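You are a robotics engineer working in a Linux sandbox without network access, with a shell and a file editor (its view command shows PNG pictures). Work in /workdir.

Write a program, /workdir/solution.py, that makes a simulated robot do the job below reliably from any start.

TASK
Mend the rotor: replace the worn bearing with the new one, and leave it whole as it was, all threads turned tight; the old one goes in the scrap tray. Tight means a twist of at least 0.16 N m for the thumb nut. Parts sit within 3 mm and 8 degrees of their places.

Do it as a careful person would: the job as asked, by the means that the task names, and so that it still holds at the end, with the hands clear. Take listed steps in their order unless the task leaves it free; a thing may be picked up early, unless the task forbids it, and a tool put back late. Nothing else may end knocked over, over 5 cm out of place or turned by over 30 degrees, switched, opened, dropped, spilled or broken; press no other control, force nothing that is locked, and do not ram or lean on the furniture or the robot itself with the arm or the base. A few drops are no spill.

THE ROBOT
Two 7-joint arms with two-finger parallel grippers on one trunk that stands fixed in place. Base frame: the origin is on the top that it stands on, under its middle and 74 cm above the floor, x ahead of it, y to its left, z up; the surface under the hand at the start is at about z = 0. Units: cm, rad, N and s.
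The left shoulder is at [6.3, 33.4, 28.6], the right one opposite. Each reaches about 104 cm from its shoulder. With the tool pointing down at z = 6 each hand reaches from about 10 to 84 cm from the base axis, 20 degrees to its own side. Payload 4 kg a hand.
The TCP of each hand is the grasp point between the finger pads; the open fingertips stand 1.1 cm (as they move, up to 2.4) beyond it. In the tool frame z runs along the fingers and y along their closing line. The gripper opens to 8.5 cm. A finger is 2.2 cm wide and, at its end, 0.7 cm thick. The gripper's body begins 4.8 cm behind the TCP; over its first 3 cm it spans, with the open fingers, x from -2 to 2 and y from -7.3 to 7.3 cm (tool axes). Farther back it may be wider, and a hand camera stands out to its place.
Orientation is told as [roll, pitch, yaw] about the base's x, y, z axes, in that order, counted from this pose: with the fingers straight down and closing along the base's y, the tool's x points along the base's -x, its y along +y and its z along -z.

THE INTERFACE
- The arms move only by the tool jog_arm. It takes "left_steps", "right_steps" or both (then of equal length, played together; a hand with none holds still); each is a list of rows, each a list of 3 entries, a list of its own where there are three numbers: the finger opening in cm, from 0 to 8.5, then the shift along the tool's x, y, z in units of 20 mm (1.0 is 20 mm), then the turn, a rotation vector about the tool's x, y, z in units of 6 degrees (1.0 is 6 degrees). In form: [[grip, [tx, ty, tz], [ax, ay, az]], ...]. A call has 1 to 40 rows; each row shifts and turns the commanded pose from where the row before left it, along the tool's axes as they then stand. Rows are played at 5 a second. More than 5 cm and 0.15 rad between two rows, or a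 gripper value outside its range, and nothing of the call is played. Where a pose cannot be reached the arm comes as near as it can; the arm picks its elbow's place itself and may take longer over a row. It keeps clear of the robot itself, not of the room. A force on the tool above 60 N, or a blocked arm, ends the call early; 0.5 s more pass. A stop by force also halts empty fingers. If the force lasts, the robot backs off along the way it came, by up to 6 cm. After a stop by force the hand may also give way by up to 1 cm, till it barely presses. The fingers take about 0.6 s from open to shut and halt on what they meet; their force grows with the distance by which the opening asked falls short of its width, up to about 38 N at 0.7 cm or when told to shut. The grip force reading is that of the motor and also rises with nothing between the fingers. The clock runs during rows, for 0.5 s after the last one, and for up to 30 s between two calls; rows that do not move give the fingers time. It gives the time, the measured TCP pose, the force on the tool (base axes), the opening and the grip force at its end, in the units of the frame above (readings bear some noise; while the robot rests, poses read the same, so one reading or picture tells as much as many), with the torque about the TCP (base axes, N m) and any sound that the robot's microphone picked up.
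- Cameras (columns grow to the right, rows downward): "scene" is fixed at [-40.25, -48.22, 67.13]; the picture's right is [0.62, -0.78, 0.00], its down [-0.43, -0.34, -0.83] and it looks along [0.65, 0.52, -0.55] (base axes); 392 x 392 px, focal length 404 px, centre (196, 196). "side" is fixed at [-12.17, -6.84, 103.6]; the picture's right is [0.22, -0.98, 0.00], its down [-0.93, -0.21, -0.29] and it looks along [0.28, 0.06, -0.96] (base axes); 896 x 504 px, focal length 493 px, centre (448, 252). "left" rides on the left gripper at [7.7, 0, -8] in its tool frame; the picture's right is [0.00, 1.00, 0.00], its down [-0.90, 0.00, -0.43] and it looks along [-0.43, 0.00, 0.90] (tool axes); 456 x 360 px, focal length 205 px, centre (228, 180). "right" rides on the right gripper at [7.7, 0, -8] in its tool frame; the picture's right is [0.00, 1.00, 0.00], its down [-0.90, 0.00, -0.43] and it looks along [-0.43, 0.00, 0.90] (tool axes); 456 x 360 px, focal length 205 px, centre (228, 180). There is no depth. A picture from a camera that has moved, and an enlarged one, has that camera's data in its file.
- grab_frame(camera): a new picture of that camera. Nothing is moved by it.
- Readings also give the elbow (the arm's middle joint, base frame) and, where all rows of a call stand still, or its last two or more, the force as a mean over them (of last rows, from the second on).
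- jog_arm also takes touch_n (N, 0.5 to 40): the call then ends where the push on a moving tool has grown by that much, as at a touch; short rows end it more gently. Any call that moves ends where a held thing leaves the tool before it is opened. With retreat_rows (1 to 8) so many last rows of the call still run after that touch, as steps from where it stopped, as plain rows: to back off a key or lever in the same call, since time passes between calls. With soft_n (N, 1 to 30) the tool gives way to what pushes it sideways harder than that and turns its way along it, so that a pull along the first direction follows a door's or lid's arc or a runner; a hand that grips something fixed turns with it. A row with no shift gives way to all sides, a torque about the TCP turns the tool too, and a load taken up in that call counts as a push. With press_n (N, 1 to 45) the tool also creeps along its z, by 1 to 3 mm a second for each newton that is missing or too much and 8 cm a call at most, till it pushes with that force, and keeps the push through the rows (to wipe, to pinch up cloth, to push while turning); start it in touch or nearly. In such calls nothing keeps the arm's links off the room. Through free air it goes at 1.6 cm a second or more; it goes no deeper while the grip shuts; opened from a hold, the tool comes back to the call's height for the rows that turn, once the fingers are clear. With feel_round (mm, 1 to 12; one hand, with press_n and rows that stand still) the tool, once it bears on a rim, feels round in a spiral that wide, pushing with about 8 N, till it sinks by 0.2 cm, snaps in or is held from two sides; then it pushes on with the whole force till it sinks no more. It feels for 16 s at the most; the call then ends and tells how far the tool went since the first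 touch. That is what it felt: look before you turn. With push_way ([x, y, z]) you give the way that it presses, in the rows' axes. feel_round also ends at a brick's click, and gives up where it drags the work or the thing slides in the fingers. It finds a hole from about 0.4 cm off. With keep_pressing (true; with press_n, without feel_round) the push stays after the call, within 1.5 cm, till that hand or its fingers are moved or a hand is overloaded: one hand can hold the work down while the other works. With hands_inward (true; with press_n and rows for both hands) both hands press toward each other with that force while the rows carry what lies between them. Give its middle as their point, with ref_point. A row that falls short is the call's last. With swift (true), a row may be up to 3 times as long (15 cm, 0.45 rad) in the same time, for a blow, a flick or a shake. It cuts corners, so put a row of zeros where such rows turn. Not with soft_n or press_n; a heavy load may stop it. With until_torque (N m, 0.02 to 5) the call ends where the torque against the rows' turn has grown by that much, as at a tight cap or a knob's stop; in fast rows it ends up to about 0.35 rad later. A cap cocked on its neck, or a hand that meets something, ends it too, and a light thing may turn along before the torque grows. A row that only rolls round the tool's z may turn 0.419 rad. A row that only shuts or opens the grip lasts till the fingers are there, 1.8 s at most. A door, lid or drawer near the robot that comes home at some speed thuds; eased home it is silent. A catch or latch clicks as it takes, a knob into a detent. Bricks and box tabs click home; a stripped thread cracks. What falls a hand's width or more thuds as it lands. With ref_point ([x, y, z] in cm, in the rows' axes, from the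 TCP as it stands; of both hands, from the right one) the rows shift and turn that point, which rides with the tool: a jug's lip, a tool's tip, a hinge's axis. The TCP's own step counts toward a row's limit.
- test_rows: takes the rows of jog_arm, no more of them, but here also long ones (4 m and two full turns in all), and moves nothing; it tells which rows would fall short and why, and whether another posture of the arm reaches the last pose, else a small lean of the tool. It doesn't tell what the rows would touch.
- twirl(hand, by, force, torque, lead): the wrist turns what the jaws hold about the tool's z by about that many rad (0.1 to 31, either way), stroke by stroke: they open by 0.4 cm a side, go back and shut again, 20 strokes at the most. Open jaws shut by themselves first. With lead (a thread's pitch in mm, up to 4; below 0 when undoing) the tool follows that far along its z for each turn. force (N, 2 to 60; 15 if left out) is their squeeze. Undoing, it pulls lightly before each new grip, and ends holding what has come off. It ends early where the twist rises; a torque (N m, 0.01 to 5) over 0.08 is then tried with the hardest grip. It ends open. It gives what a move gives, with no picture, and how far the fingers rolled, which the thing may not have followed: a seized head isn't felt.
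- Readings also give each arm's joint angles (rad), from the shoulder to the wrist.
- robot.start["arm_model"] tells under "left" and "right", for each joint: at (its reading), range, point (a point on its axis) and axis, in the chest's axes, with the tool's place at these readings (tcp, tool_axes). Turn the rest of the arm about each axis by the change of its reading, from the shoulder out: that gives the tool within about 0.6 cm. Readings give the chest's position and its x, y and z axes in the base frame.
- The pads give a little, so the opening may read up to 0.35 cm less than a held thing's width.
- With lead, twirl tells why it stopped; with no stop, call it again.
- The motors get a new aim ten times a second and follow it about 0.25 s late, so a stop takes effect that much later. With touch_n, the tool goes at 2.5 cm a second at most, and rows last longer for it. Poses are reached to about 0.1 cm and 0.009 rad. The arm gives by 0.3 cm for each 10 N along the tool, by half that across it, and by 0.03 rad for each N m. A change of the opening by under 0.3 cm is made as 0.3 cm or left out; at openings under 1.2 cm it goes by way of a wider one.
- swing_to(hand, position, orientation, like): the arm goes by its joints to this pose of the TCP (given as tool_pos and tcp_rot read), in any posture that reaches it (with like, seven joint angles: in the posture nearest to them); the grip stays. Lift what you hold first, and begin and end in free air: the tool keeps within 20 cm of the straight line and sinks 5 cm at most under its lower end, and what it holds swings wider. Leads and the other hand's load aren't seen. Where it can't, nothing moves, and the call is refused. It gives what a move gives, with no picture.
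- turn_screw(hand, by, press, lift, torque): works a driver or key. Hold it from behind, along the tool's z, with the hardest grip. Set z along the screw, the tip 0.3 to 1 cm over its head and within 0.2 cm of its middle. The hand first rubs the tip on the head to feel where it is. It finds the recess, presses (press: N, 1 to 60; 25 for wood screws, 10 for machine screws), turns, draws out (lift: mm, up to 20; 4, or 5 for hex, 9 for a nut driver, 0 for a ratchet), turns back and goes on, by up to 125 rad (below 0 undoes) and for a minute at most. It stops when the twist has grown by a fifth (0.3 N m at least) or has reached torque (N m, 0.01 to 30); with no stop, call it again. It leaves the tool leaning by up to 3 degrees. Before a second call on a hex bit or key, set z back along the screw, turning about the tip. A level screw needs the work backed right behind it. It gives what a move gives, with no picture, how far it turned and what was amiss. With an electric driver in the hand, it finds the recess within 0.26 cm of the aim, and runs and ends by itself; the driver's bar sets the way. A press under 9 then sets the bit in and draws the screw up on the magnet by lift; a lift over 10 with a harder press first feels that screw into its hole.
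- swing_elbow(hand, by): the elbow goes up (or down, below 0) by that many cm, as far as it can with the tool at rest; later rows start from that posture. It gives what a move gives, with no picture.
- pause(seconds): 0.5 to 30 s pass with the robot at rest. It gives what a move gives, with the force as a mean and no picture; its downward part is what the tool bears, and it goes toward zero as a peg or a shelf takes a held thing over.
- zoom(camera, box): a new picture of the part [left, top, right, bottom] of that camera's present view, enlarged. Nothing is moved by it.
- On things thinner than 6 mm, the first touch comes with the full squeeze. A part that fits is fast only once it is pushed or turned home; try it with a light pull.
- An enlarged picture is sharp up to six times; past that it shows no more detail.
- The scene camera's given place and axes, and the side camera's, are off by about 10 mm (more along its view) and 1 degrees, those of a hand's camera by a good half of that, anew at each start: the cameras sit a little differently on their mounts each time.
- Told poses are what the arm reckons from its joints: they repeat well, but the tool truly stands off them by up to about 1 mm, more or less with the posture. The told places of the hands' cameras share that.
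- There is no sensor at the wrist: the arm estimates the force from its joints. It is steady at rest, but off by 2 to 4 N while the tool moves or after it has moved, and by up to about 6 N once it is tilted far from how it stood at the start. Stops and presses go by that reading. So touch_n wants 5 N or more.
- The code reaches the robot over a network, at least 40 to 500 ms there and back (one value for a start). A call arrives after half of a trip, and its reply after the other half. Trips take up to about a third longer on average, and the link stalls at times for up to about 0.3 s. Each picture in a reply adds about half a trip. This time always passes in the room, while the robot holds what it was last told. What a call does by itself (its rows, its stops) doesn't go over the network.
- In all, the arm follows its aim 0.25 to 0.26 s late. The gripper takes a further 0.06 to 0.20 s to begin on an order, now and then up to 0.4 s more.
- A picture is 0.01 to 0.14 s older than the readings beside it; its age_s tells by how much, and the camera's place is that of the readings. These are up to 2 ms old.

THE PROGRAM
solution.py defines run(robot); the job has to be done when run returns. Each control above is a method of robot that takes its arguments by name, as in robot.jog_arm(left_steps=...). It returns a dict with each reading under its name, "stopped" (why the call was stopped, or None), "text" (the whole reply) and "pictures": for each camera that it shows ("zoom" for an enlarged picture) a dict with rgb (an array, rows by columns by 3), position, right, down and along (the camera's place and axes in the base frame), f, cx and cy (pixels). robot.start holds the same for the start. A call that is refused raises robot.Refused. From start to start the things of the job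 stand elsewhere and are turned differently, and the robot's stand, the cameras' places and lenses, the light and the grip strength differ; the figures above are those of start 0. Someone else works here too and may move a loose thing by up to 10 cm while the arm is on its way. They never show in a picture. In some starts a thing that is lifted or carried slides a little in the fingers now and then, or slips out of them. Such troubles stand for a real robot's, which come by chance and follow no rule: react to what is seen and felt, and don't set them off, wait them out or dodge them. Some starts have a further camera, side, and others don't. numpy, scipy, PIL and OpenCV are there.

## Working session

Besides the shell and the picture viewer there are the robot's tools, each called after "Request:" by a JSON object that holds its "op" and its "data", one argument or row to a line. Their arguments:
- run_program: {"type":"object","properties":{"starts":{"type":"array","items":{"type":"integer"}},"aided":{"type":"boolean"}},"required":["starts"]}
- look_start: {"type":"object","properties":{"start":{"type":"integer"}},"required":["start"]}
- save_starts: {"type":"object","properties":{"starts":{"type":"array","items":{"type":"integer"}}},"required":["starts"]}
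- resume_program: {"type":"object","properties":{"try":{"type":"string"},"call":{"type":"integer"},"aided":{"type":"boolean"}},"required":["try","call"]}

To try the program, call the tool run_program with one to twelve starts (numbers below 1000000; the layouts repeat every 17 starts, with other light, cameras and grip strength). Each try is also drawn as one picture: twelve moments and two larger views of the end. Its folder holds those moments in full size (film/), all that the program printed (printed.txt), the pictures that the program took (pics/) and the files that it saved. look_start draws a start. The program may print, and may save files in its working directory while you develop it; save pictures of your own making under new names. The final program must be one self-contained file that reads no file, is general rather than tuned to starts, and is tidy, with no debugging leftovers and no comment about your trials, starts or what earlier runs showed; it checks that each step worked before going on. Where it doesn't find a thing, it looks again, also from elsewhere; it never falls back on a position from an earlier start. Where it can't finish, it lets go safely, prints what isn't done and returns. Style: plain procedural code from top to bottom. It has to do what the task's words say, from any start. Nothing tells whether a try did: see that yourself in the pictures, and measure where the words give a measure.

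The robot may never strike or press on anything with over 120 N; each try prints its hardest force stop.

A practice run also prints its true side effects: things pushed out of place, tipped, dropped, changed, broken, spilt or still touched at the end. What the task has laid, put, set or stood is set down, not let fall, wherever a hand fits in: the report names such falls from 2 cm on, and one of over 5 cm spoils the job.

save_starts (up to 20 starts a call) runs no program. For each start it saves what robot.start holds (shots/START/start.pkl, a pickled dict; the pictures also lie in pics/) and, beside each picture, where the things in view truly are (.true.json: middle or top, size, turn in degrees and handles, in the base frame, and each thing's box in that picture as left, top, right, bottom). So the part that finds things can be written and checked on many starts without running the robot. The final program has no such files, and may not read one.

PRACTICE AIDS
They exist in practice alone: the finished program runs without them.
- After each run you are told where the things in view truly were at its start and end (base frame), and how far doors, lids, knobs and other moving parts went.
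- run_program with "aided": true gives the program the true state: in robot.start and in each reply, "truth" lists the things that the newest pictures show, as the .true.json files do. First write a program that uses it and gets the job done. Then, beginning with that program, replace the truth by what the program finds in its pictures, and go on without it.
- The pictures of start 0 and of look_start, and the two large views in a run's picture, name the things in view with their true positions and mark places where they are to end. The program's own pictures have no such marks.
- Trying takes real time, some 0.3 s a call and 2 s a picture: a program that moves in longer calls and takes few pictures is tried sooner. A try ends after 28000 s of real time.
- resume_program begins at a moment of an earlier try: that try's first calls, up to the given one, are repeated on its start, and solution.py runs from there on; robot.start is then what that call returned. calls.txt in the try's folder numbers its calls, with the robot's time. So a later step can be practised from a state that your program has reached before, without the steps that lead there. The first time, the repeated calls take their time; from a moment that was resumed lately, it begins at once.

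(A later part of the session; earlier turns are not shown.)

Request:
{"op": "run_program", "data": {
  "starts": [94,95,96,97,98,99,100,101,102,103,104,105]
}}

```text
start 94: the program ran to its end; ended at 758 s after 545 calls; force stops 0; side effects: none; picture: runs/024_start94/film.png
truly, at the start (base frame, cm): new bearing middle [11.2, -11.4, 0.6], turned -117.0 degrees; wash arm middle [15.2, 0.0, 6.0], turned 90.0 degrees; spacer middle [15.2, 0.0, 8.3], turned 90.0 degrees; slide ring middle [15.2, 0.0, 9.7], turned 90.0 degrees; rinse arm middle [15.2, 0.0, 11.3], turned 115.0 degrees; thumb nut middle [15.2, 0.0, 13.1], turned 90.0 degrees; worn bearing middle [15.2, 0.0, 4.1], turned 90.0 degrees; scrap tray top [0.4, -15.9, 0.4], turned 83.0 degrees
truly, at the end (base frame, cm): new bearing middle [15.3, 0.0, 4.1], turned -117.0 degrees; wash arm middle [15.2, 0.1, 6.0], turned 90.0 degrees; spacer middle [15.2, 0.0, 8.3], turned 15.0 degrees; slide ring middle [15.2, 0.1, 9.7], turned 90.0 degrees; rinse arm middle [15.2, 0.0, 11.3], turned 116.0 degrees; thumb nut middle [15.2, 0.0, 13.1], turned 175.0 degrees; worn bearing middle [0.4, -15.9, 1.0], turned 60.0 degrees; scrap tray top [0.4, -15.9, 0.4], turned 83.0 degrees; scrap tray middle [0.4, -15.9, 1.3], turned 83.0 degrees; leaflet middle [-17.2, 1.2, 13.3], turned 89.0 degrees
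The rotor is mended and the worn bearing lies in the scrap tray.

start 95: the program ran to its end; ended at 715 s after 562 calls; force stops 0; side effects: none; picture: runs/024_start95/film.png
truly, at the start (base frame, cm): new bearing middle [22.9, 1.5, 0.6], turned 103.0 degrees; wash arm middle [9.8, 5.0, 6.0], turned -90.0 degrees; slide ring middle [9.8, 5.0, 9.7], turned -90.0 degrees; rinse arm middle [9.8, 5.0, 11.3], turned -65.0 degrees; thumb nut middle [9.8, 5.0, 13.1], turned -90.0 degrees; scrap tray top [26.1, 31.1, 0.4], turned -128.0 degrees; leaflet middle [49.8, 9.3, 13.3], turned -91.0 degrees; scrap tray middle [26.1, 31.1, 1.3], turned -128.0 degrees
truly, at the end (base frame, cm): new bearing middle [9.9, 5.0, 4.1], turned -32.0 degrees; wash arm middle [9.7, 5.0, 6.0], turned -91.0 degrees; spacer middle [9.8, 4.9, 8.3], turned 105.0 degrees; slide ring middle [9.8, 5.0, 9.7], turned -90.0 degrees; rinse arm middle [9.8, 4.9, 11.3], turned -65.0 degrees; thumb nut middle [9.8, 5.0, 13.1], turned 3.0 degrees; worn bearing middle [26.1, 30.9, 1.0], turned -165.0 degrees; scrap tray top [26.1, 31.1, 0.4], turned -128.0 degrees; scrap tray middle [26.1, 31.1, 1.3], turned -128.0 degrees; leaflet middle [49.8, 9.3, 13.3], turned -91.0 degrees
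The rotor is mended and the worn bearing lies in the scrap tray.

start 96: the program ran to its end; ended at 860 s after 537 calls; force stops 0; side effects: none; picture: runs/024_start96/film.png
truly, at the start (base frame, cm): new bearing middle [30.7, -11.8, 0.6], turned 0.0 degrees; wash arm middle [9.8, -5.0, 6.0], turned -90.0 degrees; spacer middle [9.8, -5.0, 8.3], turned -90.0 degrees; slide ring middle [9.8, -5.0, 9.7], turned -90.0 degrees; rinse arm middle [9.8, -5.0, 11.3], turned -65.0 degrees; thumb nut middle [9.8, -5.0, 13.1], turned -90.0 degrees; scrap tray top [19.1, 25.0, 0.4], turned -124.0 degrees; leaflet middle [50.5, -9.5, 13.3], turned -95.0 degrees; scrap tray middle [19.1, 25.0, 1.3], turned -124.0 degrees
truly, at the end (base frame, cm): new bearing middle [9.9, -5.0, 4.1], turned 150.0 degrees; wash arm middle [9.9, -5.0, 6.0], turned -90.0 degrees; spacer middle [9.9, -5.0, 8.3], turned 15.0 degrees; slide ring middle [9.8, -5.1, 9.7], turned -60.0 degrees; rinse arm middle [9.9, -5.1, 11.3], turned -65.0 degrees; thumb nut middle [9.8, -5.0, 13.1], turned -52.0 degrees; worn bearing middle [19.2, 24.7, 1.0], turned -164.0 degrees; scrap tray top [19.1, 25.0, 0.4], turned -124.0 degrees; scrap tray middle [19.1, 25.0, 1.3], turned -124.0 degrees
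The wash arm has slipped from the fingers.
The wash arm has slipped from the fingers.
The rotor is mended and the worn bearing lies in the scrap tray.

start 97: the program ran to its end; ended at 792 s after 540 calls; force stops 0; side effects: none; picture: runs/024_start97/film.png
truly, at the start (base frame, cm): new bearing middle [3.5, -8.3, 0.6], turned 48.0 degrees; wash arm middle [3.4, 17.8, 6.0], turned -135.0 degrees; slide ring middle [3.4, 17.8, 9.7], turned -146.0 degrees; rinse arm middle [3.4, 17.8, 11.3], turned -133.0 degrees; thumb nut middle [3.4, 17.8, 13.1], turned -135.0 degrees; scrap tray top [31.6, 32.6, 0.4], turned -149.0 degrees; leaflet middle [36.5, 1.2, 13.3], turned -147.0 degrees; scrap tray middle [31.6, 32.6, 1.3], turned -149.0 degrees
truly, at the end (base frame, cm): new bearing middle [3.4, 17.9, 4.1], turned 115.0 degrees; wash arm middle [3.3, 17.9, 6.0], turned -134.0 degrees; spacer middle [3.3, 17.9, 8.3], turned -165.0 degrees; slide ring middle [3.3, 17.8, 9.7], turned -72.0 degrees; rinse arm middle [3.4, 17.9, 11.3], turned -134.0 degrees; thumb nut middle [3.4, 17.8, 13.1], turned -40.0 degrees; worn bearing middle [31.6, 32.5, 1.0], turned 100.0 degrees; scrap tray top [31.7, 32.5, 0.4], turned -149.0 degrees; scrap tray middle [31.7, 32.5, 1.3], turned -149.0 degrees; leaflet middle [36.5, 1.2, 13.3], turned -147.0 degrees
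The rotor is mended and the worn bearing lies in the scrap tray.

start 98: the program ran to its end; ended at 725 s after 465 calls; force stops 0; side effects: none; picture: runs/024_start98/film.png
truly, at the start (base frame, cm): new bearing middle [22.0, -21.3, 0.6], turned 120.0 degrees; wash arm middle [9.8, 0.0, 6.0], turned -90.0 degrees; spacer middle [9.8, 0.0, 8.3], turned -90.0 degrees; slide ring middle [9.8, 0.0, 9.7], turned -90.0 degrees; rinse arm middle [9.8, 0.0, 11.3], turned -65.0 degrees; thumb nut middle [9.8, 0.0, 13.1], turned -90.0 degrees; scrap tray top [28.7, 26.5, 0.4], turned -66.0 degrees; leaflet middle [50.5, -7.4, 13.3], turned -89.0 degrees; scrap tray middle [28.7, 26.5, 1.3], turned -66.0 degrees; lid middle [50.3, -50.0, 10.6], turned -84.0 degrees; soda crystals tub middle [50.3, -50.0, 5.4], turned -84.0 degrees
truly, at the end (base frame, cm): new bearing middle [9.9, 0.0, 4.1], turned -30.0 degrees; wash arm middle [9.8, -0.1, 6.0], turned -90.0 degrees; spacer middle [9.9, 0.0, 8.3], turned 75.0 degrees; slide ring middle [9.8, -0.1, 9.7], turned -90.0 degrees; rinse arm middle [9.8, -0.1, 11.3], turned -65.0 degrees; thumb nut middle [9.8, 0.0, 13.1], turned 23.0 degrees; worn bearing middle [28.9, 27.0, 1.0], turned -45.0 degrees; scrap tray top [28.7, 26.5, 0.4], turned -66.0 degrees; scrap tray middle [28.7, 26.5, 1.3], turned -66.0 degrees
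The rotor is mended and the worn bearing lies in the scrap tray.

start 99: the program ran to its end; ended at 685 s after 461 calls; force stops 0; side effects: none; picture: runs/024_start99/film.png
truly, at the start (base frame, cm): new bearing middle [16.0, -18.8, 0.6], turned 21.0 degrees; wash arm middle [9.8, -5.0, 6.0], turned -90.0 degrees; spacer middle [9.8, -5.0, 8.3], turned -90.0 degrees; slide ring middle [9.8, -5.0, 9.7], turned -90.0 degrees; rinse arm middle [9.8, -5.0, 11.3], turned -65.0 degrees; thumb nut middle [9.8, -5.0, 13.1], turned -90.0 degrees; worn bearing middle [9.8, -5.0, 4.1], turned -90.0 degrees; scrap tray top [27.8, 19.6, 0.4], turned -68.0 degrees; leaflet middle [50.6, 3.4, 13.3], turned -89.0 degrees; scrap tray middle [27.8, 19.6, 1.3], turned -68.0 degrees
truly, at the end (base frame, cm): new bearing middle [9.8, -5.0, 4.1], turned 21.0 degrees; wash arm middle [9.8, -5.1, 6.0], turned -90.0 degrees; spacer middle [9.8, -5.0, 8.3], turned -75.0 degrees; slide ring middle [9.7, -5.0, 9.7], turned -91.0 degrees; rinse arm middle [9.8, -5.1, 11.3], turned -65.0 degrees; thumb nut middle [9.8, -5.0, 13.1], turned 99.0 degrees; worn bearing middle [27.7, 19.7, 1.0], turned 151.0 degrees; scrap tray top [27.8, 19.6, 0.4], turned -68.0 degrees; scrap tray middle [27.8, 19.6, 1.3], turned -68.0 degrees
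The rotor is mended and the worn bearing lies in the scrap tray.

start 100: the program ran to its end; ended at 827 s after 528 calls; force stops 0; side effects: none; picture: runs/024_start100/film.png
truly, at the start (base frame, cm): new bearing middle [18.7, -21.1, 0.6], turned -159.0 degrees; wash arm middle [9.8, 5.0, 6.0], turned -90.0 degrees; slide ring middle [9.8, 5.0, 9.7], turned -90.0 degrees; rinse arm middle [9.8, 5.0, 11.3], turned -65.0 degrees; thumb nut middle [9.8, 5.0, 13.1], turned -90.0 degrees; scrap tray top [21.2, 33.6, 0.4], turned -90.0 degrees; leaflet middle [51.4, 9.2, 13.3], turned -88.0 degrees
truly, at the end (base frame, cm): new bearing middle [9.9, 5.0, 4.1], turned 108.0 degrees; wash arm middle [9.9, 5.0, 6.0], turned -91.0 degrees; spacer middle [9.7, 4.9, 8.3], turned -107.0 degrees; slide ring middle [9.8, 5.0, 9.7], turned -104.0 degrees; rinse arm middle [9.9, 5.0, 11.3], turned -65.0 degrees; thumb nut middle [9.8, 5.0, 13.1], turned -56.0 degrees; worn bearing middle [21.3, 33.5, 1.0], turned -134.0 degrees; scrap tray top [21.2, 33.6, 0.4], turned -90.0 degrees; scrap tray middle [21.2, 33.6, 1.3], turned -90.0 degrees; leaflet middle [51.4, 9.2, 13.3], turned -88.0 degrees
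The rotor is mended and the worn bearing lies in the scrap tray.

start 101: the program ran to its end; ended at 870 s after 535 calls; force stops 0; side effects: none; picture: runs/024_start101/film.png
truly, at the start (base frame, cm): new bearing middle [14.8, 6.6, 0.6], turned -117.0 degrees; wash arm middle [10.2, -5.0, 6.0], turned 90.0 degrees; spacer middle [10.2, -5.0, 8.3], turned 90.0 degrees; slide ring middle [10.2, -5.0, 9.7], turned 90.0 degrees; rinse arm middle [10.2, -5.0, 11.3], turned 115.0 degrees; thumb nut middle [10.2, -5.0, 13.1], turned 90.0 degrees; worn bearing middle [10.2, -5.0, 4.1], turned 90.0 degrees; scrap tray top [3.1, -19.3, 0.4], turned 85.0 degrees
truly, at the end (base frame, cm): new bearing middle [10.3, -5.0, 4.1], turned -132.0 degrees; wash arm middle [10.2, -5.0, 6.0], turned 90.0 degrees; spacer middle [10.2, -5.1, 8.3], turned 90.0 degrees; slide ring middle [10.1, -4.9, 9.7], turned 120.0 degrees; rinse arm middle [10.2, -4.9, 11.3], turned 113.0 degrees; thumb nut middle [10.2, -5.0, 13.1], turned -154.0 degrees; worn bearing middle [3.3, -19.4, 1.0], turned 90.0 degrees; scrap tray top [3.1, -19.3, 0.4], turned 85.0 degrees; scrap tray middle [3.1, -19.3, 1.3], turned 85.0 degrees; leaflet middle [-18.5, 7.3, 13.3], turned 99.0 degrees
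The rotor is mended and the worn bearing lies in the scrap tray.

start 102: the program ran to its end; ended at 745 s after 491 calls; force stops 0; side effects: none; picture: runs/024_start102/film.png
truly, at the start (base frame, cm): new bearing middle [7.6, -20.1, 0.6], turned -156.0 degrees; wash arm middle [9.8, -5.0, 6.0], turned -90.0 degrees; slide ring middle [9.8, -5.0, 9.7], turned -90.0 degrees; rinse arm middle [9.8, -5.0, 11.3], turned -65.0 degrees; thumb nut middle [9.8, -5.0, 13.1], turned -90.0 degrees; scrap tray top [24.9, 25.9, 0.4], turned -76.0 degrees; leaflet middle [47.8, 3.0, 13.3], turned -95.0 degrees; lid middle [50.3, -55.0, 10.6], turned -84.0 degrees
truly, at the end (base frame, cm): new bearing middle [9.7, -5.0, 4.1], turned 159.0 degrees; wash arm middle [9.8, -5.1, 6.0], turned -90.0 degrees; spacer middle [9.7, -5.1, 8.3], turned -60.0 degrees; slide ring middle [9.8, -5.1, 9.7], turned -90.0 degrees; rinse arm middle [9.8, -5.1, 11.3], turned -65.0 degrees; thumb nut middle [9.8, -5.0, 13.1], turned 10.0 degrees; worn bearing middle [24.7, 26.1, 1.0], turned -165.0 degrees; scrap tray middle [24.8, 25.9, 1.3], turned -76.0 degrees; leaflet middle [47.8, 3.0, 13.3], turned -95.0 degrees
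The rotor is mended and the worn bearing lies in the scrap tray.

start 103: the program ran to its end; ended at 683 s after 477 calls; force stops 0; side effects: none; picture: runs/024_start103/film.png
truly, at the start (base frame, cm): new bearing middle [19.3, -12.6, 0.6], turned 50.0 degrees; wash arm middle [9.8, -5.0, 6.0], turned -90.0 degrees; slide ring middle [9.8, -5.0, 9.7], turned -90.0 degrees; rinse arm middle [9.8, -5.0, 11.3], turned -65.0 degrees; thumb nut middle [9.8, -5.0, 13.1], turned -90.0 degrees; scrap tray top [13.1, 13.4, 0.4], turned -64.0 degrees; leaflet middle [52.1, -0.1, 13.3], turned -90.0 degrees; lid middle [50.3, -55.0, 10.6], turned -84.0 degrees
truly, at the end (base frame, cm): new bearing middle [9.9, -5.0, 4.1], turned 18.0 degrees; wash arm middle [9.8, -5.0, 6.0], turned -89.0 degrees; spacer middle [9.8, -5.0, 8.3], turned -61.0 degrees; slide ring middle [9.8, -5.0, 9.7], turned -120.0 degrees; rinse arm middle [9.7, -5.0, 11.3], turned -65.0 degrees; thumb nut middle [9.8, -5.0, 13.1], turned 9.0 degrees; worn bearing middle [13.6, 13.4, 1.0], turned -87.0 degrees; scrap tray top [13.1, 13.4, 0.4], turned -64.0 degrees; scrap tray middle [13.1, 13.4, 1.3], turned -64.0 degrees
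The rotor is mended and the worn bearing lies in the scrap tray.

start 104: the program ran to its end; ended at 835 s after 480 calls; force stops 0; side effects: none; picture: runs/024_start104/film.png
truly, at the start (base frame, cm): new bearing middle [18.4, 3.4, 0.6], turned -129.0 degrees; wash arm middle [9.8, -5.0, 6.0], turned -90.0 degrees; slide ring middle [9.8, -5.0, 9.7], turned -90.0 degrees; rinse arm middle [9.8, -5.0, 11.3], turned -65.0 degrees; thumb nut middle [9.8, -5.0, 13.1], turned -90.0 degrees; scrap tray top [18.0, 21.9, 0.4], turned -106.0 degrees; leaflet middle [49.0, 2.1, 13.3], turned -81.0 degrees
truly, at the end (base frame, cm): new bearing middle [9.9, -5.1, 4.1], turned -40.0 degrees; wash arm middle [9.9, -5.0, 6.0], turned -90.0 degrees; spacer middle [9.9, -4.9, 8.3], turned -120.0 degrees; slide ring middle [9.8, -4.9, 9.7], turned -75.0 degrees; rinse arm middle [9.8, -5.0, 11.3], turned -66.0 degrees; thumb nut middle [9.8, -5.0, 13.1], turned -34.0 degrees; worn bearing middle [18.1, 21.9, 1.0], turned -161.0 degrees; scrap tray top [18.0, 21.9, 0.4], turned -106.0 degrees; scrap tray middle [18.0, 21.9, 1.3], turned -106.0 degrees
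The rotor is mended and the worn bearing lies in the scrap tray.

start 105: the program ran to its end; ended at 1538 s after 930 calls; force stops 0; side effects: none; picture: runs/024_start105/film.png
truly, at the start (base frame, cm): new bearing middle [33.1, -32.7, 0.6], turned -63.0 degrees; wash arm middle [10.5, -24.9, 6.0], turned -45.0 degrees; slide ring middle [10.5, -24.9, 9.7], turned -45.0 degrees; rinse arm middle [10.5, -24.9, 11.3], turned -20.0 degrees; thumb nut middle [10.5, -24.9, 13.1], turned -45.0 degrees; worn bearing middle [10.5, -24.9, 4.1], turned -45.0 degrees; scrap tray top [16.9, -10.1, 0.4], turned 177.0 degrees; leaflet middle [43.7, -6.2, 13.3], turned -51.0 degrees; scrap tray middle [16.9, -10.1, 1.3], turned 177.0 degrees; lid middle [74.5, -31.6, 10.6], turned -39.0 degrees
truly, at the end (base frame, cm): new bearing middle [10.4, -25.0, 4.1], turned -153.0 degrees; wash arm middle [10.4, -24.9, 6.0], turned -45.0 degrees; slide ring middle [10.4, -25.0, 9.7], turned -46.0 degrees; rinse arm middle [10.4, -25.0, 11.3], turned -19.0 degrees; thumb nut middle [10.5, -24.9, 13.1], turned -29.0 degrees; worn bearing middle [16.8, -10.0, 1.0], turned -150.0 degrees; scrap tray top [16.9, -10.1, 0.4], turned 177.0 degrees; scrap tray middle [16.9, -10.1, 1.3], turned 177.0 degrees; leaflet middle [43.7, -6.2, 13.3], turned -51.0 degrees
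The rotor is mended and the worn bearing lies in the scrap tray.
```

```bash
cd /workdir && cp -r src dev/src_024b 2>/dev/null; ls runs | tail -15; for s in 94 95 96 97 98 99 100 101 102 103 104 105; do echo "== $s"; cat runs/024_start$s/printed.txt | head -20; grep -E '!!|REFUSED|locate|find_again|carry_anyhow|change_hands' runs/024_start$s/log.txt | cut -c1-200 | head -12; done
```

```text
mock_start13
mock_start14
mock_start15
mock_start16
mock_start2
mock_start20
mock_start3
mock_start4
mock_start5
mock_start6
mock_start64
mock_start7
mock_start8
mock_start81
mock_start9
== 94
The rotor is mended and the worn bearing lies in the scrap tray.
   0.0 #0    change_hands(left)
  49.8 #51     locate(new bearing, [[ 11.08 -11.29   1.2 ],[ 11.02 -11.34   1.2 ],[ 10.83 -11.22   1.2 ]])
  53.7 #56     locate(scrap tray, [[  0.98 -15.33   2.6 ],[ -0.23 -15.91   2.6 ],[  0.15 -15.06   2.6 ]])
 471.8 #350      locate(scrap tray, [[  0.38 -15.73   2.6 ]])
 483.7 #362      locate(scrap tray, [[  0.51 -15.86   1.2 ]])
 734.1 #525         !! jog_arm ['stopped in row 16 (left hand): the torque grew by the amount asked; the commanded pose is now the measured one']
== 95
The rotor is mended and the worn bearing lies in the scrap tray.
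   0.0 #0    change_hands(right)
   5.1 #2           !! jog_arm ['left hand out of reach, approached as far as the arm can: row 15 (row 15: the arm would meet the other arm; short by 2.3 cm and 0.052 rad)']
  46.7 #102    locate(new bearing, [[22.96  1.46  1.2 ],[22.97  1.39  1.2 ]])
  50.9 #107    locate(scrap tray, [[25.3  29.85  2.6 ],[26.48 31.26  2.6 ]])
 393.8 #340      locate(scrap tray, [[26.1  31.05  2.6 ]])
 408.3 #353      locate(scrap tray, [[26.09 30.82  1.2 ]])
 698.9 #546         !! jog_arm ['stopped in row 15 (right hand): the torque grew by the amount asked; the commanded pose is now the measured one']
== 96
The wash arm has slipped from the fingers.
The wash arm has slipped from the fingers.
The rotor is mended and the worn bearing lies in the scrap tray.
   0.0 #0    change_hands(left)
  58.3 #51     locate(new bearing, [[ 30.96 -11.74   1.2 ],[ 30.97 -11.78   1.2 ],[ 30.93 -11.74   1.2 ]])
  66.4 #57     locate(scrap tray, [[18.95 25.18  2.6 ],[19.05 24.96  2.6 ],[17.14 23.5   2.6 ]])
 390.3 #248           !! jog_arm ['stopped in row 15 (left hand): the held thing left the tool; the commanded pose is now the measured one']
 390.3 #248    find_again()
 405.6 #259           !! jog_arm ['stopped in row 19 (left hand): the held thing left the tool; the commanded pose is now the measured one']
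 405.6 #259    find_again()
 451.1 #286      locate(scrap tray, [[19.15 24.78  2.6 ]])
 474.0 #300      locate(scrap tray, [[19.25 24.63  1.2 ]])
 832.6 #516         !! jog_arm ['stopped in row 15 (left hand): the torque grew by the amount asked; the commanded pose is now the measured one']
== 97
The rotor is mended and the worn bearing lies in the scrap tray.
   0.0 #0    change_hands(right)
   7.8 #2           !! jog_arm ["left hand out of reach, approached as far as the arm can: row 28 (row 28: the arm would meet the robot's body; short by 1.6 cm and 0.035 rad)"]
  52.8 #51     locate(new bearing, [[ 3.81 -9.29  1.2 ],[ 4.26 -9.56  1.2 ]])
  58.5 #56     locate(scrap tray, [[30.91 32.94  2.6 ],[31.57 32.51  2.6 ],[31.88 33.15  2.6 ]])
 411.4 #294      locate(scrap tray, [[31.91 32.54  2.6 ]])
 429.6 #308      locate(scrap tray, [[31.71 32.67  1.2 ]])
 773.3 #523         !! jog_arm ['stopped in row 7 (right hand): the torque grew by the amount asked; the commanded pose is now the measured one']
== 98
The rotor is mended and the worn bearing lies in the scrap tray.
   0.0 #0    change_hands(left)
  57.3 #52     locate(new bearing, [[ 22.14 -21.29   1.2 ],[ 22.13 -21.31   1.2 ],[ 22.24 -20.22   1.2 ]])
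  62.3 #57     locate(scrap tray, [[28.58 27.07  2.6 ],[31.68 23.05  2.6 ]])
 396.5 #263      locate(scrap tray, [[28.78 26.67  2.6 ]])
 414.4 #276      locate(scrap tray, [[28.83 26.95  1.2 ]])
 587.9 #405           !! jog_arm ['stopped in row 7 (left hand): the torque grew by the amount asked; the commanded pose is now the measured one']
 703.1 #447         !! jog_arm ['stopped in row 15 (left hand): the torque grew by the amount asked; the commanded pose is now the measured one']
== 99
The rotor is mended and the worn bearing lies in the scrap tray.
   0.0 #0    change_hands(left)
  50.3 #51     locate(new bearing, [[ 16.35 -18.57   1.2 ],[ 15.51 -18.84   1.2 ],[ 15.74 -19.19   1.2 ]])
  54.6 #56     locate(scrap tray, [[28.44 18.39  2.6 ],[27.26 18.39  2.6 ],[27.79 20.04  2.6 ]])
 364.2 #258      locate(scrap tray, [[28.04 19.79  2.6 ]])
 386.3 #273      locate(scrap tray, [[27.64 19.67  1.2 ]])
 660.8 #440         !! jog_arm ['stopped in row 16 (left hand): the torque grew by the amount asked; the commanded pose is now the measured one']
== 100
The rotor is mended and the worn bearing lies in the scrap tray.
   0.0 #0    change_hands(right)
  60.8 #51     locate(new bearing, [[ 18.9  -21.29   1.2 ],[ 18.86 -21.3    1.2 ],[ 18.85 -21.28   1.2 ]])
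  67.0 #56     locate(scrap tray, [[21.85 33.74  2.6 ],[21.39 33.81  2.6 ]])
 469.5 #323      locate(scrap tray, [[21.65 33.54  2.6 ]])
 485.5 #335      locate(scrap tray, [[21.47 33.5   1.2 ]])
 802.9 #509         !! jog_arm ['stopped in row 16 (right hand): the torque grew by the amount asked; the commanded pose is now the measured one']
== 101
The rotor is mended and the worn bearing lies in the scrap tray.
   0.0 #0    change_hands(left)
   9.2 #3         !! jog_arm ['left hand out of reach, approached as far as the arm can: row 1 (row 1: joint 6 at its end (1 is at the shoulder); short by 0.5 cm and 0.0 rad)']
  66.8 #52     locate(new bearing, [[14.71  6.56  1.2 ],[14.81  6.72  1.2 ],[14.86  6.64  1.2 ]])
  72.0 #57     locate(scrap tray, [[  3.06 -18.54   2.6 ],[  3.06 -19.49   2.6 ],[  2.73 -19.54   2.6 ]])
 544.4 #343      locate(scrap tray, [[  2.86 -19.34   2.6 ]])
 559.4 #355      locate(scrap tray, [[  3.27 -19.39   1.2 ]])
 846.9 #518         !! jog_arm ['stopped in row 16 (left hand): the torque grew by the amount asked; the commanded pose is now the measured one']
== 102
The rotor is mended and the worn bearing lies in the scrap tray.
   0.0 #0    change_hands(left)
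  51.5 #51     locate(new bearing, [[  7.53 -20.14   1.2 ],[  6.98 -20.11   1.2 ]])
  55.6 #56     locate(scrap tray, [[24.1  26.64  2.6 ],[23.27 27.16  2.6 ],[24.78 26.4   2.6 ]])
 394.1 #271      locate(scrap tray, [[24.7  26.04  2.6 ]])
 419.0 #286      locate(scrap tray, [[24.67 26.11  1.2 ]])
 630.5 #432         !! jog_arm ['stopped in row 7 (left hand): the torque grew by the amount asked; the commanded pose is now the measured one']
 721.0 #471         !! jog_arm ['stopped in row 16 (left hand): the torque grew by the amount asked; the commanded pose is now the measured one']
== 103
The rotor is mended and the worn bearing lies in the scrap tray.
   0.0 #0    change_hands(left)
  52.9 #53     locate(new bearing, [[ 19.42 -12.67   1.2 ],[ 19.36 -12.65   1.2 ],[ 19.37 -12.65   1.2 ]])
  56.7 #58     locate(scrap tray, [[13.71 13.66  2.6 ],[14.01 12.8   2.6 ],[13.25 14.35  2.6 ]])
 368.8 #269      locate(scrap tray, [[13.31 13.66  2.6 ]])
 384.3 #281      locate(scrap tray, [[13.55 13.42  1.2 ]])
 419.1 #311        locate(wash arm, [[27.71 -5.01  2.6 ]], -269.93)
 659.4 #456         !! jog_arm ['stopped in row 16 (left hand): the torque grew by the amount asked; the commanded pose is now the measured one']
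== 104
The rotor is mended and the worn bearing lies in the scrap tray.
   0.0 #0    change_hands(left)
  70.5 #54     locate(new bearing, [[18.52  3.55  1.2 ],[18.54  3.49  1.2 ],[18.55  3.48  1.2 ]])
  75.7 #59     locate(scrap tray, [[17.32 21.58  2.6 ],[18.25 21.79  2.6 ],[17.76 22.08  2.6 ]])
 469.3 #278      locate(scrap tray, [[18.32 21.98  2.6 ]])
 500.2 #295      locate(scrap tray, [[18.11 21.92  1.2 ]])
 811.8 #463         !! jog_arm ['stopped in row 15 (left hand): the torque grew by the amount asked; the commanded pose is now the measured one']
== 105
The rotor is mended and the worn bearing lies in the scrap tray.
   0.0 #0    change_hands(left)
   5.2 #2           !! jog_arm ['right hand out of reach, approached as far as the arm can: row 14 (row 14: the arm would meet the other arm; short by 3.0 cm and 0.07 rad)']
  34.9 #26          !! jog_arm ["left hand out of reach, approached as far as the arm can: row 2 (row 2: the arm would meet the robot's body; short by 0.3 cm and 0.017 rad)"]
  54.8 #44     locate(new bearing, [[ 33.03 -32.65   1.2 ],[ 33.13 -32.77   1.2 ],[ 32.03 -33.09   1.2 ]])
  63.2 #50     locate(scrap tray, [[17.39 -9.47  2.6 ],[16.36 -9.77  2.6 ],[17.53 -9.74  2.6 ]])
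 819.7 #538      locate(scrap tray, [[16.79 -9.87  2.6 ]])
 846.5 #553      locate(scrap tray, [[16.75 -9.95  1.2 ]])
 954.5 #617        locate(spacer, [[18.47  1.01  2.  ]], 44.60)
1004.3 #646           !! jog_arm ['the left tool went since the first touch: [0.04, 0.14, -4.63]', 'stopped in row 1 (left hand): it sank and bears again, or is held from two sides; the commanded pose
1504.7 #907         !! jog_arm ['stopped in row 11 (left hand): the torque grew by the amount asked; the commanded pose is now the measured one']
```

View /workdir/runs/024_start96/film.png

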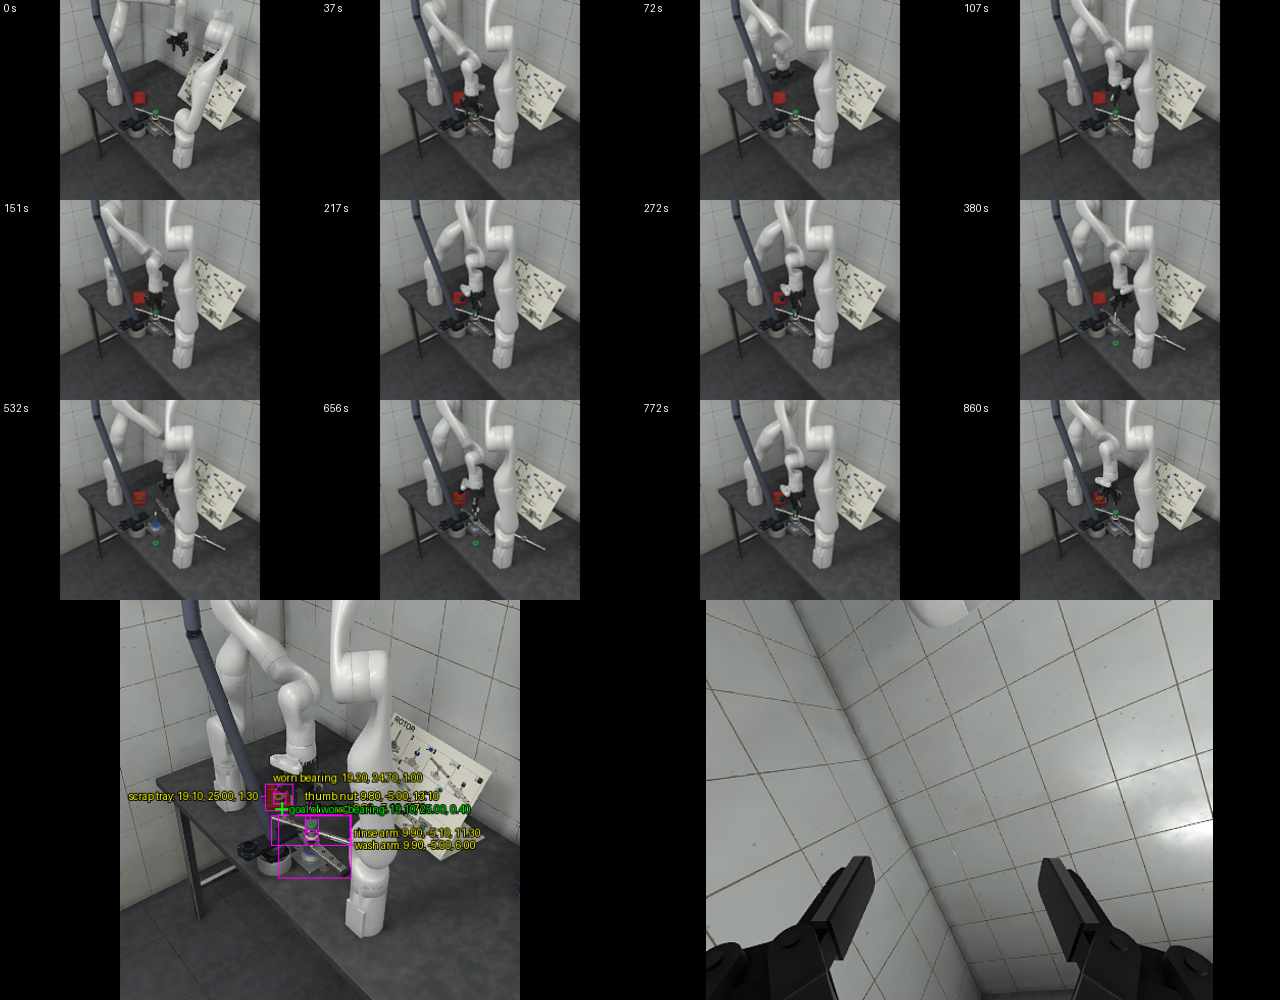

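```bash
cd /workdir && cat src/a_head.py src/b_see.py
```

```text
"""Mend the spray rotor: take it apart, swap the worn bearing for the new one and build it up again.

One hand does the work while the other arm stands tall out of the way. Lengths are in cm, angles in degrees.
A part's place is the middle of its top face. The hand's yaw is the direction in which its camera stands out,
and its tilt is how far it leans that way.
"""
from contextlib import suppress
from itertools import product
from types import SimpleNamespace

import cv2
import numpy as np
from scipy import ndimage, optimize, signal, spatial
from scipy.spatial.transform import Rotation, Slerp

NUT, RINSE, RING, SPACER, WASH = "thumb nut", "rinse arm", "slide ring", "spacer", "wash arm"
WORN, NEW, TRAY, ROTOR = "worn bearing", "new bearing", "scrap tray", "rotor"
STACK = [NUT, RINSE, RING, SPACER, WASH]

# Ways to hold a part: (dislike, tilt of the hand, how far the hub is from the pads toward the camera,
# yaw of the hand against a spray arm).
ROUND_HOLDS = [(0, 0, 0, 0), (2, -30, 0, 0), (3, -40, 0, 0)]
RINSE_HOLDS = [(0, 0, 0, 0), (1.5, 0, 0, 22), (1.5, 0, 0, -22), (2, -30, 0, 0), (3, -30, 0, 22), (3, -30, 0, -22),
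               (4, -40, 0, 22), (4, -40, 0, -22), (5, -30, 3.5, 0), (6, -40, 3.5, 0)]
WASH_HOLDS = [(0, 0, 3.8, 0), (2, 0, -3.8, 0), (1, -18, 3.6, 0), (3, 15, -3.6, 0), (3, -30, 0, 0), (4, -40, 0, 0),
              (5, -25, 3.4, 0), (7, -40, 3.6, 0), (9, 0, 4.8, 0)]

# top: height of the top face on the spindle; rims: radii of the two edges on that face; bite: how far below it
# the fingertips go; reach and girth: half the length and width of a spray arm.
PARTS = {
    name: SimpleNamespace(top=top, height=height, radius=radius, rims=np.array(rims), bite=bite, reach=reach,
                          girth=girth, colour=colour, holds=holds)
    for name, top, height, radius, rims, bite, reach, girth, colour, holds in [
        (NUT, 13.9, 1.7, 1.7, (1.65, 0.6), 1.4, 0, 0, "green", ROUND_HOLDS),
        (RINSE, 12.1, 2.0, 1.7, (1.67, 0.92), 1.55, 13.5, 0.7, None, RINSE_HOLDS),
        (RING, 10.1, 0.8, 2.0, (1.97, 0.89), 0.68, 0, 0, None, ROUND_HOLDS),
        (SPACER, 9.3, 2.0, 1.35, (1.31, 0.9), 1.4, 0, 0, None, ROUND_HOLDS),
        (WASH, 7.3, 2.6, 2.4, (2.35, 0.92), 2.15, 15.8, 1.65, None, WASH_HOLDS),
        (WORN, 4.7, 1.2, 2.1, (2.08, 0.9), 1.08, 0, 0, "brown", ROUND_HOLDS),
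        (NEW, 4.7, 1.2, 2.1, (2.08, 0.9), 1.08, 0, 0, "blue", ROUND_HOLDS)]}
SPINDLE_TOP = 13.9
ROTOR_SHAPE = [(4.5, 0.5), (3, 3.5), (0.8, SPINDLE_TOP)]  # radius and height of foot, housing and spindle
PITCH = 0.15
TRAY_HALF, TRAY_FLOOR, TRAY_RIM = np.array([6.0, 4.5]), 0.4, 2.6
HUES = {"green": (110, 170), "blue": (200, 245), "red": (-18, 14), "brown": (14, 48)}

TRAVEL_HEIGHT = 19.5  # of the TCP: whatever it carries clears the spindle
FINGER_GAP = 1.3  # how much wider than a part the fingers open
UPPER_ARM, FOREARM, HAND_LENGTH, SHOULDER_HEIGHT = 42.1, 31.4, 30.95, 28.6
MAST_FOOT, MAST_HEAD = np.array([0.0, 0.0, 10.0]), np.array([-19.0, 0.0, 84.0])
MAST_BAR = np.array([[-9.3, 0, 9.5], [4.3, 0, 9.5]])
MAP_HALF, MAP_STEP = 60, 0.5
ALL_YAWS = np.arange(0.0, 360, 15)
UNFIT = 50  # the cost from which a pose is out of the question
DETOUR = 12  # the cost of laying a part down to take it another way
UP = np.array([0.0, 0.0, 1.0])


class Stuck(Exception):
    """The job cannot go on."""


class OutOfReach(Stuck):
    """A part can't be seen or can't be got at."""


class Slipped(Exception):
    """The held part has left the fingers."""


# ---------------------------------------------------------------- geometry

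def heading(yaw):
    """The level unit vector(s) of that yaw."""
    angle = np.radians(yaw)
    return np.stack([np.cos(angle), np.sin(angle), np.zeros_like(angle)], -1)


def azimuth(vector):
    return np.degrees(np.arctan2(vector[..., 1], vector[..., 0]))


def wrapped(angle, period=360):
    return (angle + period / 2) % period - period / 2


def attitude(yaw, tilt=0):
    """The tool's axes, as the columns of a matrix, for one or many yaws and tilts."""
    yaw, tilt = np.broadcast_arrays(yaw, np.radians(tilt))
    ahead, cos, sin = heading(yaw), np.cos(tilt)[..., None], np.sin(tilt)[..., None]
    return np.stack([ahead * cos - UP * sin, heading(yaw - 90), -ahead * sin - UP * cos], -1)


def yaw_and_tilt(axes):
    yaw = azimuth(axes[:, 1]) + 90
    return yaw, np.degrees(np.arctan2(-axes[:, 2] @ heading(yaw), -axes[2, 2]))


def at_height(point, height):
    return np.array([point[0], point[1], height], float)


def fingertip(opening):
    """How far the fingertips stand beyond the TCP."""
    return 5.715 * np.sqrt(1 - (opening / 11.43 - 0.103) ** 2) - 3.285


def make_hold(name, dislike, tilt, along, skew):
    """A way to hold a part, with the part's place in the tool frame."""
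    part = PARTS[name]
    width = 2 * (part.girth if along else part.radius)
    axes, sine = attitude(0, tilt), np.sin(np.radians(tilt))
    tcp = np.array([-sine, 0, 1.1 * abs(sine) - part.bite]) - fingertip(width) * axes[:, 2]
    return SimpleNamespace(name=name, dislike=dislike, tilt=tilt, along=along, skew=skew, width=width,
                           offset=axes.T @ (np.array([along, 0, 0]) - tcp))


HOLDS = {name: [make_hold(name, dislike, tilt, along, skew + end) for dislike, tilt, along, skew in part.holds
                for end in ((0, 180) if part.reach else (0,))] for name, part in PARTS.items()}


def hold_pose(hold, face, yaw):
    """The pose(s) of the tool that put the held part's top face there."""
    axes = attitude(yaw, hold.tilt)
    return face - axes @ hold.offset, axes


def supposing(job, **changes):
    """The job as it would stand with these changes."""
    return SimpleNamespace(**{**vars(job), **changes})


# ---------------------------------------------------------------- pictures

def make_view(job, picture, camera):
    """A picture in neutral colours, with its camera's pose as it is told."""
    rgb = picture["rgb"].astype(np.float32)
    if camera not in job.white:
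        lit = rgb[(rgb.min(-1) > 25) & (rgb.max(-1) < 245)]
        job.white[camera] = np.median(lit.mean(1, keepdims=True) / lit, 0).astype(np.float32)
    return SimpleNamespace(rgb=rgb * job.white[camera], camera=camera, origin=np.array(picture["position"], float),
                           axes=np.column_stack([picture["right"], picture["down"], picture["along"]]),
                           f=picture["f"], centre=np.array([picture["cx"], picture["cy"]], float))


def camera_pose(job, view):
    """The camera's pose, set right by what is known of how it sits on its mount."""
    fault = job.mount_fault.get(view.camera, np.zeros(6))
    return view.origin + view.axes @ fault[:3], view.axes @ Rotation.from_rotvec(fault[3:]).as_matrix()


def project(job, view, points):
    origin, axes = camera_pose(job, view)
    local = (points - origin) @ axes
    return view.centre + view.f * local[..., :2] / np.maximum(local[..., 2:], 1e-3)


def back_project(job, view, pixels, height):
    origin, axes = camera_pose(job, view)
    rays = (pixels - view.centre) / view.f @ axes[:, :2].T + axes[:, 2]
    return origin + rays * (height - origin[2]) / np.minimum(rays[..., 2:], -1e-3)


def sample(job, view, image, points):
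    """The image's values at a two-dimensional array of points; zero out of view."""
    pixels = np.clip(project(job, view, points) - 0.5, -9, 9999).astype(np.float32)
    return cv2.remap(image, pixels[..., 0], pixels[..., 1], cv2.INTER_LINEAR)


def level_grid(middle, half, step):
    ticks = np.arange(-round(half / step), round(half / step) + 1) * step
    x, y = np.meshgrid(ticks, ticks)
    return middle + np.stack([x, y, 0 * x], -1)


def grab(job, camera=None):
    camera = camera or job.hand
    return make_view(job, job.robot.grab_frame(camera=camera)["pictures"][camera], camera)


def close_up(job, point, half):
    """An enlarged picture of the hand's camera that spans so many cm to each side of the point."""
    lens = job.lenses[job.hand]
    local = (job.axes.T @ (point - job.pos) - lens.origin) @ lens.axes
    middle = lens.centre + lens.f * local[:2] / local[2]
    span = lens.f * (half + 0.8) * np.linalg.norm(local) / local[2] ** 2
    box = np.r_[np.maximum(middle - span, 0), np.minimum(middle + span, 2 * lens.centre)]
    if min(box[2:] - box[:2]) < 20:
        return grab(job)
    return make_view(job, job.robot.zoom(camera=job.hand, box=[int(v) for v in box])["pictures"]["zoom"], job.hand)


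def coloured(rgb, colour):
    hue, saturation, value = np.moveaxis(cv2.cvtColor(rgb / 255, cv2.COLOR_RGB2HSV), -1, 0)
    low, high = HUES[colour]
    pale = 0.5 if colour in ("red", "blue") else 0.25
    return ((hue - low) % 360 < high - low) & (saturation > pale) & (value * saturation > 0.06)


def colour_spots(job, view, name):
    """(doubt, place) of the patches that have the thing's colour and size and aren't printed on paper."""
    part = PARTS.get(name, SimpleNamespace(colour="red", radius=5.5, height=TRAY_RIM))
    top = part.top if name == NUT else part.height
    depth = 1.0 if name == NUT else part.height
    mask = coloured(view.rgb, part.colour)
    grey = view.rgb.mean(-1)
    patches, _ = ndimage.label(ndimage.binary_dilation(mask, iterations=2))
    spots = []
    for index in np.nonzero(np.bincount(patches[mask], minlength=1) >= 12)[0]:
        patch = mask & (patches == index)
        middle = np.argwhere(patch).mean(0)[::-1] + 0.5
        place = at_height(back_project(job, view, middle, top - depth / 2), top)
        if np.hypot(*place[:2]) > 75:
            continue
        rim = place + part.radius * heading(np.arange(0, 360, 20))
        outline = project(job, view, np.vstack([rim, rim - depth * UP])).astype(np.float32)
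        size = patch.sum() / (0.9 * cv2.contourArea(cv2.convexHull(outline)))
        away = ndimage.distance_transform_edt(~patch) / np.ptp(outline[:, 0])
        around = grey[(away > 0.2) & (away < (0.4 if name == TRAY else 1.2))]
        paper = np.mean(around > 1.25 * view.rgb[patch].max(1).mean())
        if 0.25 < size < 1.6 and paper < 0.7:
            spots.append((abs(np.log(size)) + 1.5 * paper, place))
    return sorted(spots, key=lambda spot: spot[0])


def slopes(image):
    """Gradients of the three colours' logarithms, as complex numbers."""
    logs = np.log(image + 15)
    return sum(unit * ndimage.gaussian_filter(logs, (1.2, 1.2, 0), order=order)
               for unit, order in ((1, (0, 1, 0)), (1j, (1, 0, 0))))


def fit_rims(slope, rims, middle, scale):
    """Refine the middle and the scale of circles with these radii (pixels) to the steepest slopes near them."""
    rays = heading(np.arange(0, 360, 5))[:, :2]
    for window in (5, 3):
        shifts, terms, misses = np.linspace(-window, window, 31), [], []
        for rim in rims:
            probes = (middle + rays[:, None] * (scale * rim + shifts)[:, None]).astype(np.float32)
            across = sum(cv2.remap(np.float32(values), probes[..., 0], probes[..., 1], cv2.INTER_LINEAR)
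                         * rays[:, axis, None, None] for axis, values in enumerate((slope.real, slope.imag)))
            strength = np.linalg.norm(across, axis=-1)
            peak = strength.argmax(1)
            seen = (peak > 0) & (peak < 30) & (strength.max(1) > 0.012)
            terms.append(np.column_stack([rays, np.full(len(rays), rim)])[seen])
            misses.append(shifts[peak][seen])
        terms, misses = np.vstack(terms), np.concatenate(misses)
        change = optimize.least_squares(lambda x: terms @ x - misses, np.zeros(3), loss="cauchy", f_scale=0.7).x
        middle, scale = middle + change[:2], scale + change[2]
    return middle, scale


def find_face(job, view, name, guess, search):
    """The middle of the part's top face, from its two round edges, within so many cm of the guess; or None.

    It is taken to be as high as the guess, unless a close look shows it clearly larger or smaller than that.
    """
    part, close = PARTS[name], search < 2
    scales = np.arange(0.92, 1.19, 0.02) if close else [1.0]
    step = max(0.025, 0.5 * np.linalg.norm(guess - view.origin) / view.f)
    size = int(scales[-1] * part.rims[0] / step) + 6
    grid = level_grid(guess, search + size * step, step)
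    image = sample(job, view, view.rgb, grid)
    slope = slopes(image)
    edges = (slope ** 2).sum(-1)
    edges /= abs(edges) + 0.015 ** 2
    spokes = level_grid(np.zeros(3), size * step, step) @ [1, 1j, 0] + 1e-9
    face = (abs(spokes) > part.rims[1]) & (abs(spokes) < part.rims[0])
    tint = coloured(image, part.colour) if part.colour else ~sum(coloured(image, c) for c in HUES).astype(bool)
    if name == SPACER and not close:
        tint &= image.sum(-1) < 1.25 * np.median(view.rgb.sum(-1))
    likely = signal.fftconvolve(tint, face / face.sum(), "valid") > 0.6
    if not close:
        middles = grid[size:-size, size:-size]
        likely &= gaps(job, middles, [name, ROTOR, TRAY], from_above=True) > 0
        if not part.colour:
            likely &= map_value(job, job.big_room, middles) > 0
    scores = []
    for scale in scales:
        rings = [np.exp(-0.5 * ((abs(spokes) - scale * rim) / (1.6 * step)) ** 2) for rim in part.rims]
        fits = [signal.fftconvolve(edges, ring / ring.sum() * spokes.conj() / spokes, "valid").real for ring in rings]
        scores.append(np.sqrt(np.maximum(fits, 0).prod(0)) * likely - abs(scale - 1) / 2)
    if np.max(scores) < (0.28 if close else 0.4 if part.colour else 0.5):
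        return None
    index, row, column = np.unravel_index(np.argmax(scores), np.shape(scores))
    middle, scale = fit_rims(slope, part.rims / step, np.array([column, row]) + size, scales[index])
    face, origin = grid[0, 0] + step * np.append(middle, 0), camera_pose(job, view)[0]
    return origin + (face - origin) / scale if close and abs(scale - 1) > 0.05 else face


def arm_yaw(job, views, name, face, guess=0, span=90):
    """The yaw at which a spray arm with its hub there stands out best from what is beside it."""
    part = PARTS[name]
    yaws = guess + np.arange(-span - 4, span + 4.1, 0.5)
    stations = np.linspace(4, part.reach - 1.2, 18)
    girth = part.girth - (0.025 * (stations - 4) if name == WASH else 0 * stations)
    stations, girth = np.r_[stations, -stations], np.r_[girth, girth]
    axis = face - UP * part.height / 2 + heading(yaws)[:, None] * stations[:, None]
    across = heading(yaws + 90)[:, None]
    score = np.zeros(len(yaws))
    for view in views:
        logs = np.log(view.rgb.mean(-1) + 15)
        for side in (-1, 1):
            inner, outer = (sample(job, view, logs, axis + side * across * (girth + shift)[:, None])
                            for shift in (-0.4, 0.45))
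            score += np.where((inner > 0) & (outer > 0), np.clip(inner - outer, -0.3, 0.3), 0).sum(1)
        if name == RINSE:
            brass = cv2.GaussianBlur(np.float32(coloured(view.rgb, "brown")), (0, 0), 1)
            nozzles = face + heading(yaws)[:, None] * np.array([-11.5, -6.5, 6.5, 11.5])[:, None]
            score += 4 * sample(job, view, brass, nozzles).sum(1)
    return yaws[8:-8][ndimage.gaussian_filter1d(score, 2)[8:-8].argmax()]


def find_outline(job, view, name, guess):
    """The middle and yaw of the tray, or of a part that stands on its edge, if it shows near the guess; or None."""
    half, height, colour = TRAY_HALF, TRAY_RIM, "red"
    if name != TRAY:
        part = PARTS[name]
        half = (part.reach - 1.2, 0.75) if part.reach else (part.radius, part.height / 2)
        height, colour = 1.3 * part.radius, part.colour
    grid = level_grid(at_height(guess, height), 16 + half[0], 0.2)
    image = sample(job, view, view.rgb, grid)
    tone = np.log(image.mean(-1) + 15) * (-1 if name == SPACER else 1)
    mask = coloured(image, colour) if colour else ndimage.white_tophat(tone, 25) > 0.25
    spokes, best = level_grid(np.zeros(3), half[0] + 3, 0.2), (0.6, None)
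    for yaw in range(0, 180, 2):
        outside = (abs(spokes @ heading(yaw + np.array([0, 90])).T) - half).max(-1)
        rim, around = (outside > -1) & (outside < 0), (outside > 0) & (outside < 1)
        fit = signal.fftconvolve(mask, rim / rim.sum() - around / around.sum(), "same")
        if fit.max() > best[0]:
            best = fit.max(), SimpleNamespace(face=grid.reshape(-1, 3)[fit.argmax()], yaw=yaw)
    return best[1]


def table_votes(job, view):
    """For each cell of the map: 1 if this view shows bare table there, -1 if something else, 0 if it is hidden."""
    grid = level_grid(job.spindle, MAP_HALF, MAP_STEP)
    origin, axes = camera_pose(job, view)
    fingers = hand_spheres(view.opening)
    spheres = [np.column_stack([view.pos + fingers[:, :3] @ view.tool.T, fingers[:, 3] + 0.5])[fingers[:, 2] > -8]]
    rods = [(MAST_FOOT, MAST_HEAD, 2.4), (*MAST_BAR, 3.0)] + [(base, base + 50 * UP, 5) for base in job.bases.values()]
    spheres += [np.column_stack([np.linspace(first, last, 50), np.full(50, radius)]) for first, last, radius in rods]
    hidden = np.zeros(view.rgb.shape[:2], np.uint8)
    for *middle, radius in np.vstack(spheres):
        depth = (middle - origin) @ axes[:, 2]
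        if depth > 0.5 * np.linalg.norm(middle - origin):
            spot = project(job, view, np.array(middle))
            cv2.circle(hidden, (int(spot[0]), int(spot[1])), int(1.2 * view.f * radius / depth), 1, -1)
    shown = sample(job, view, 1 - np.float32(hidden), grid) > 0.99
    shown &= np.linalg.norm(grid - origin, axis=-1) < 2 * origin[2]
    image = sample(job, view, cv2.GaussianBlur(view.rgb, (0, 0), 1), grid) + 5
    near = shown & (np.linalg.norm(grid - at_height(origin, 0), axis=-1) < 30)
    tone = np.log(image / np.percentile(image[near], 40, axis=0))
    return shown * np.where((tone.mean(-1) < 0.55) & (np.ptp(tone, axis=-1) < 0.25), 1, -1)


def room_around(cells):
    """Each cell's distance to the nearest of these."""
    return ndimage.distance_transform_edt(~cells) * MAP_STEP if cells.any() else np.full(cells.shape, 99.0)


def update_map(job):
    """From all views so far: how far each cell is from anything but bare table, and from big unknown things."""
    grid = level_grid(job.spindle, MAP_HALF, MAP_STEP)
    votes = sum(table_votes(job, view) for view in job.overviews)
    strange = (votes < 0) & (np.linalg.norm(grid - job.spindle, axis=-1) > 19)
    if TRAY in job.places:
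        strange &= np.linalg.norm(grid - at_height(job.places[TRAY].face, 0), axis=-1) > 8
    cores = room_around(~strange) > 1.2
    patches, _ = ndimage.label(room_around(cores) < 5.5)
    big = np.zeros(cores.shape, np.uint8)
    for index in np.nonzero(np.bincount(patches[cores], minlength=1) * MAP_STEP ** 2 > 25)[0]:
        cv2.fillConvexPoly(big, cv2.convexHull(np.argwhere((cores & (patches == index)).T).astype(np.int32)), 1)
    job.big_room = room_around(big > 0) - 1.5
    job.bare_room = np.minimum(room_around(votes <= 0), job.big_room)


def map_value(job, cells, points):
    index = (points[..., :2] - job.spindle[:2] + MAP_HALF) / MAP_STEP
    index = np.clip(np.round(index).astype(int), 0, len(cells) - 1)
    return cells[index[..., 1], index[..., 0]]
```

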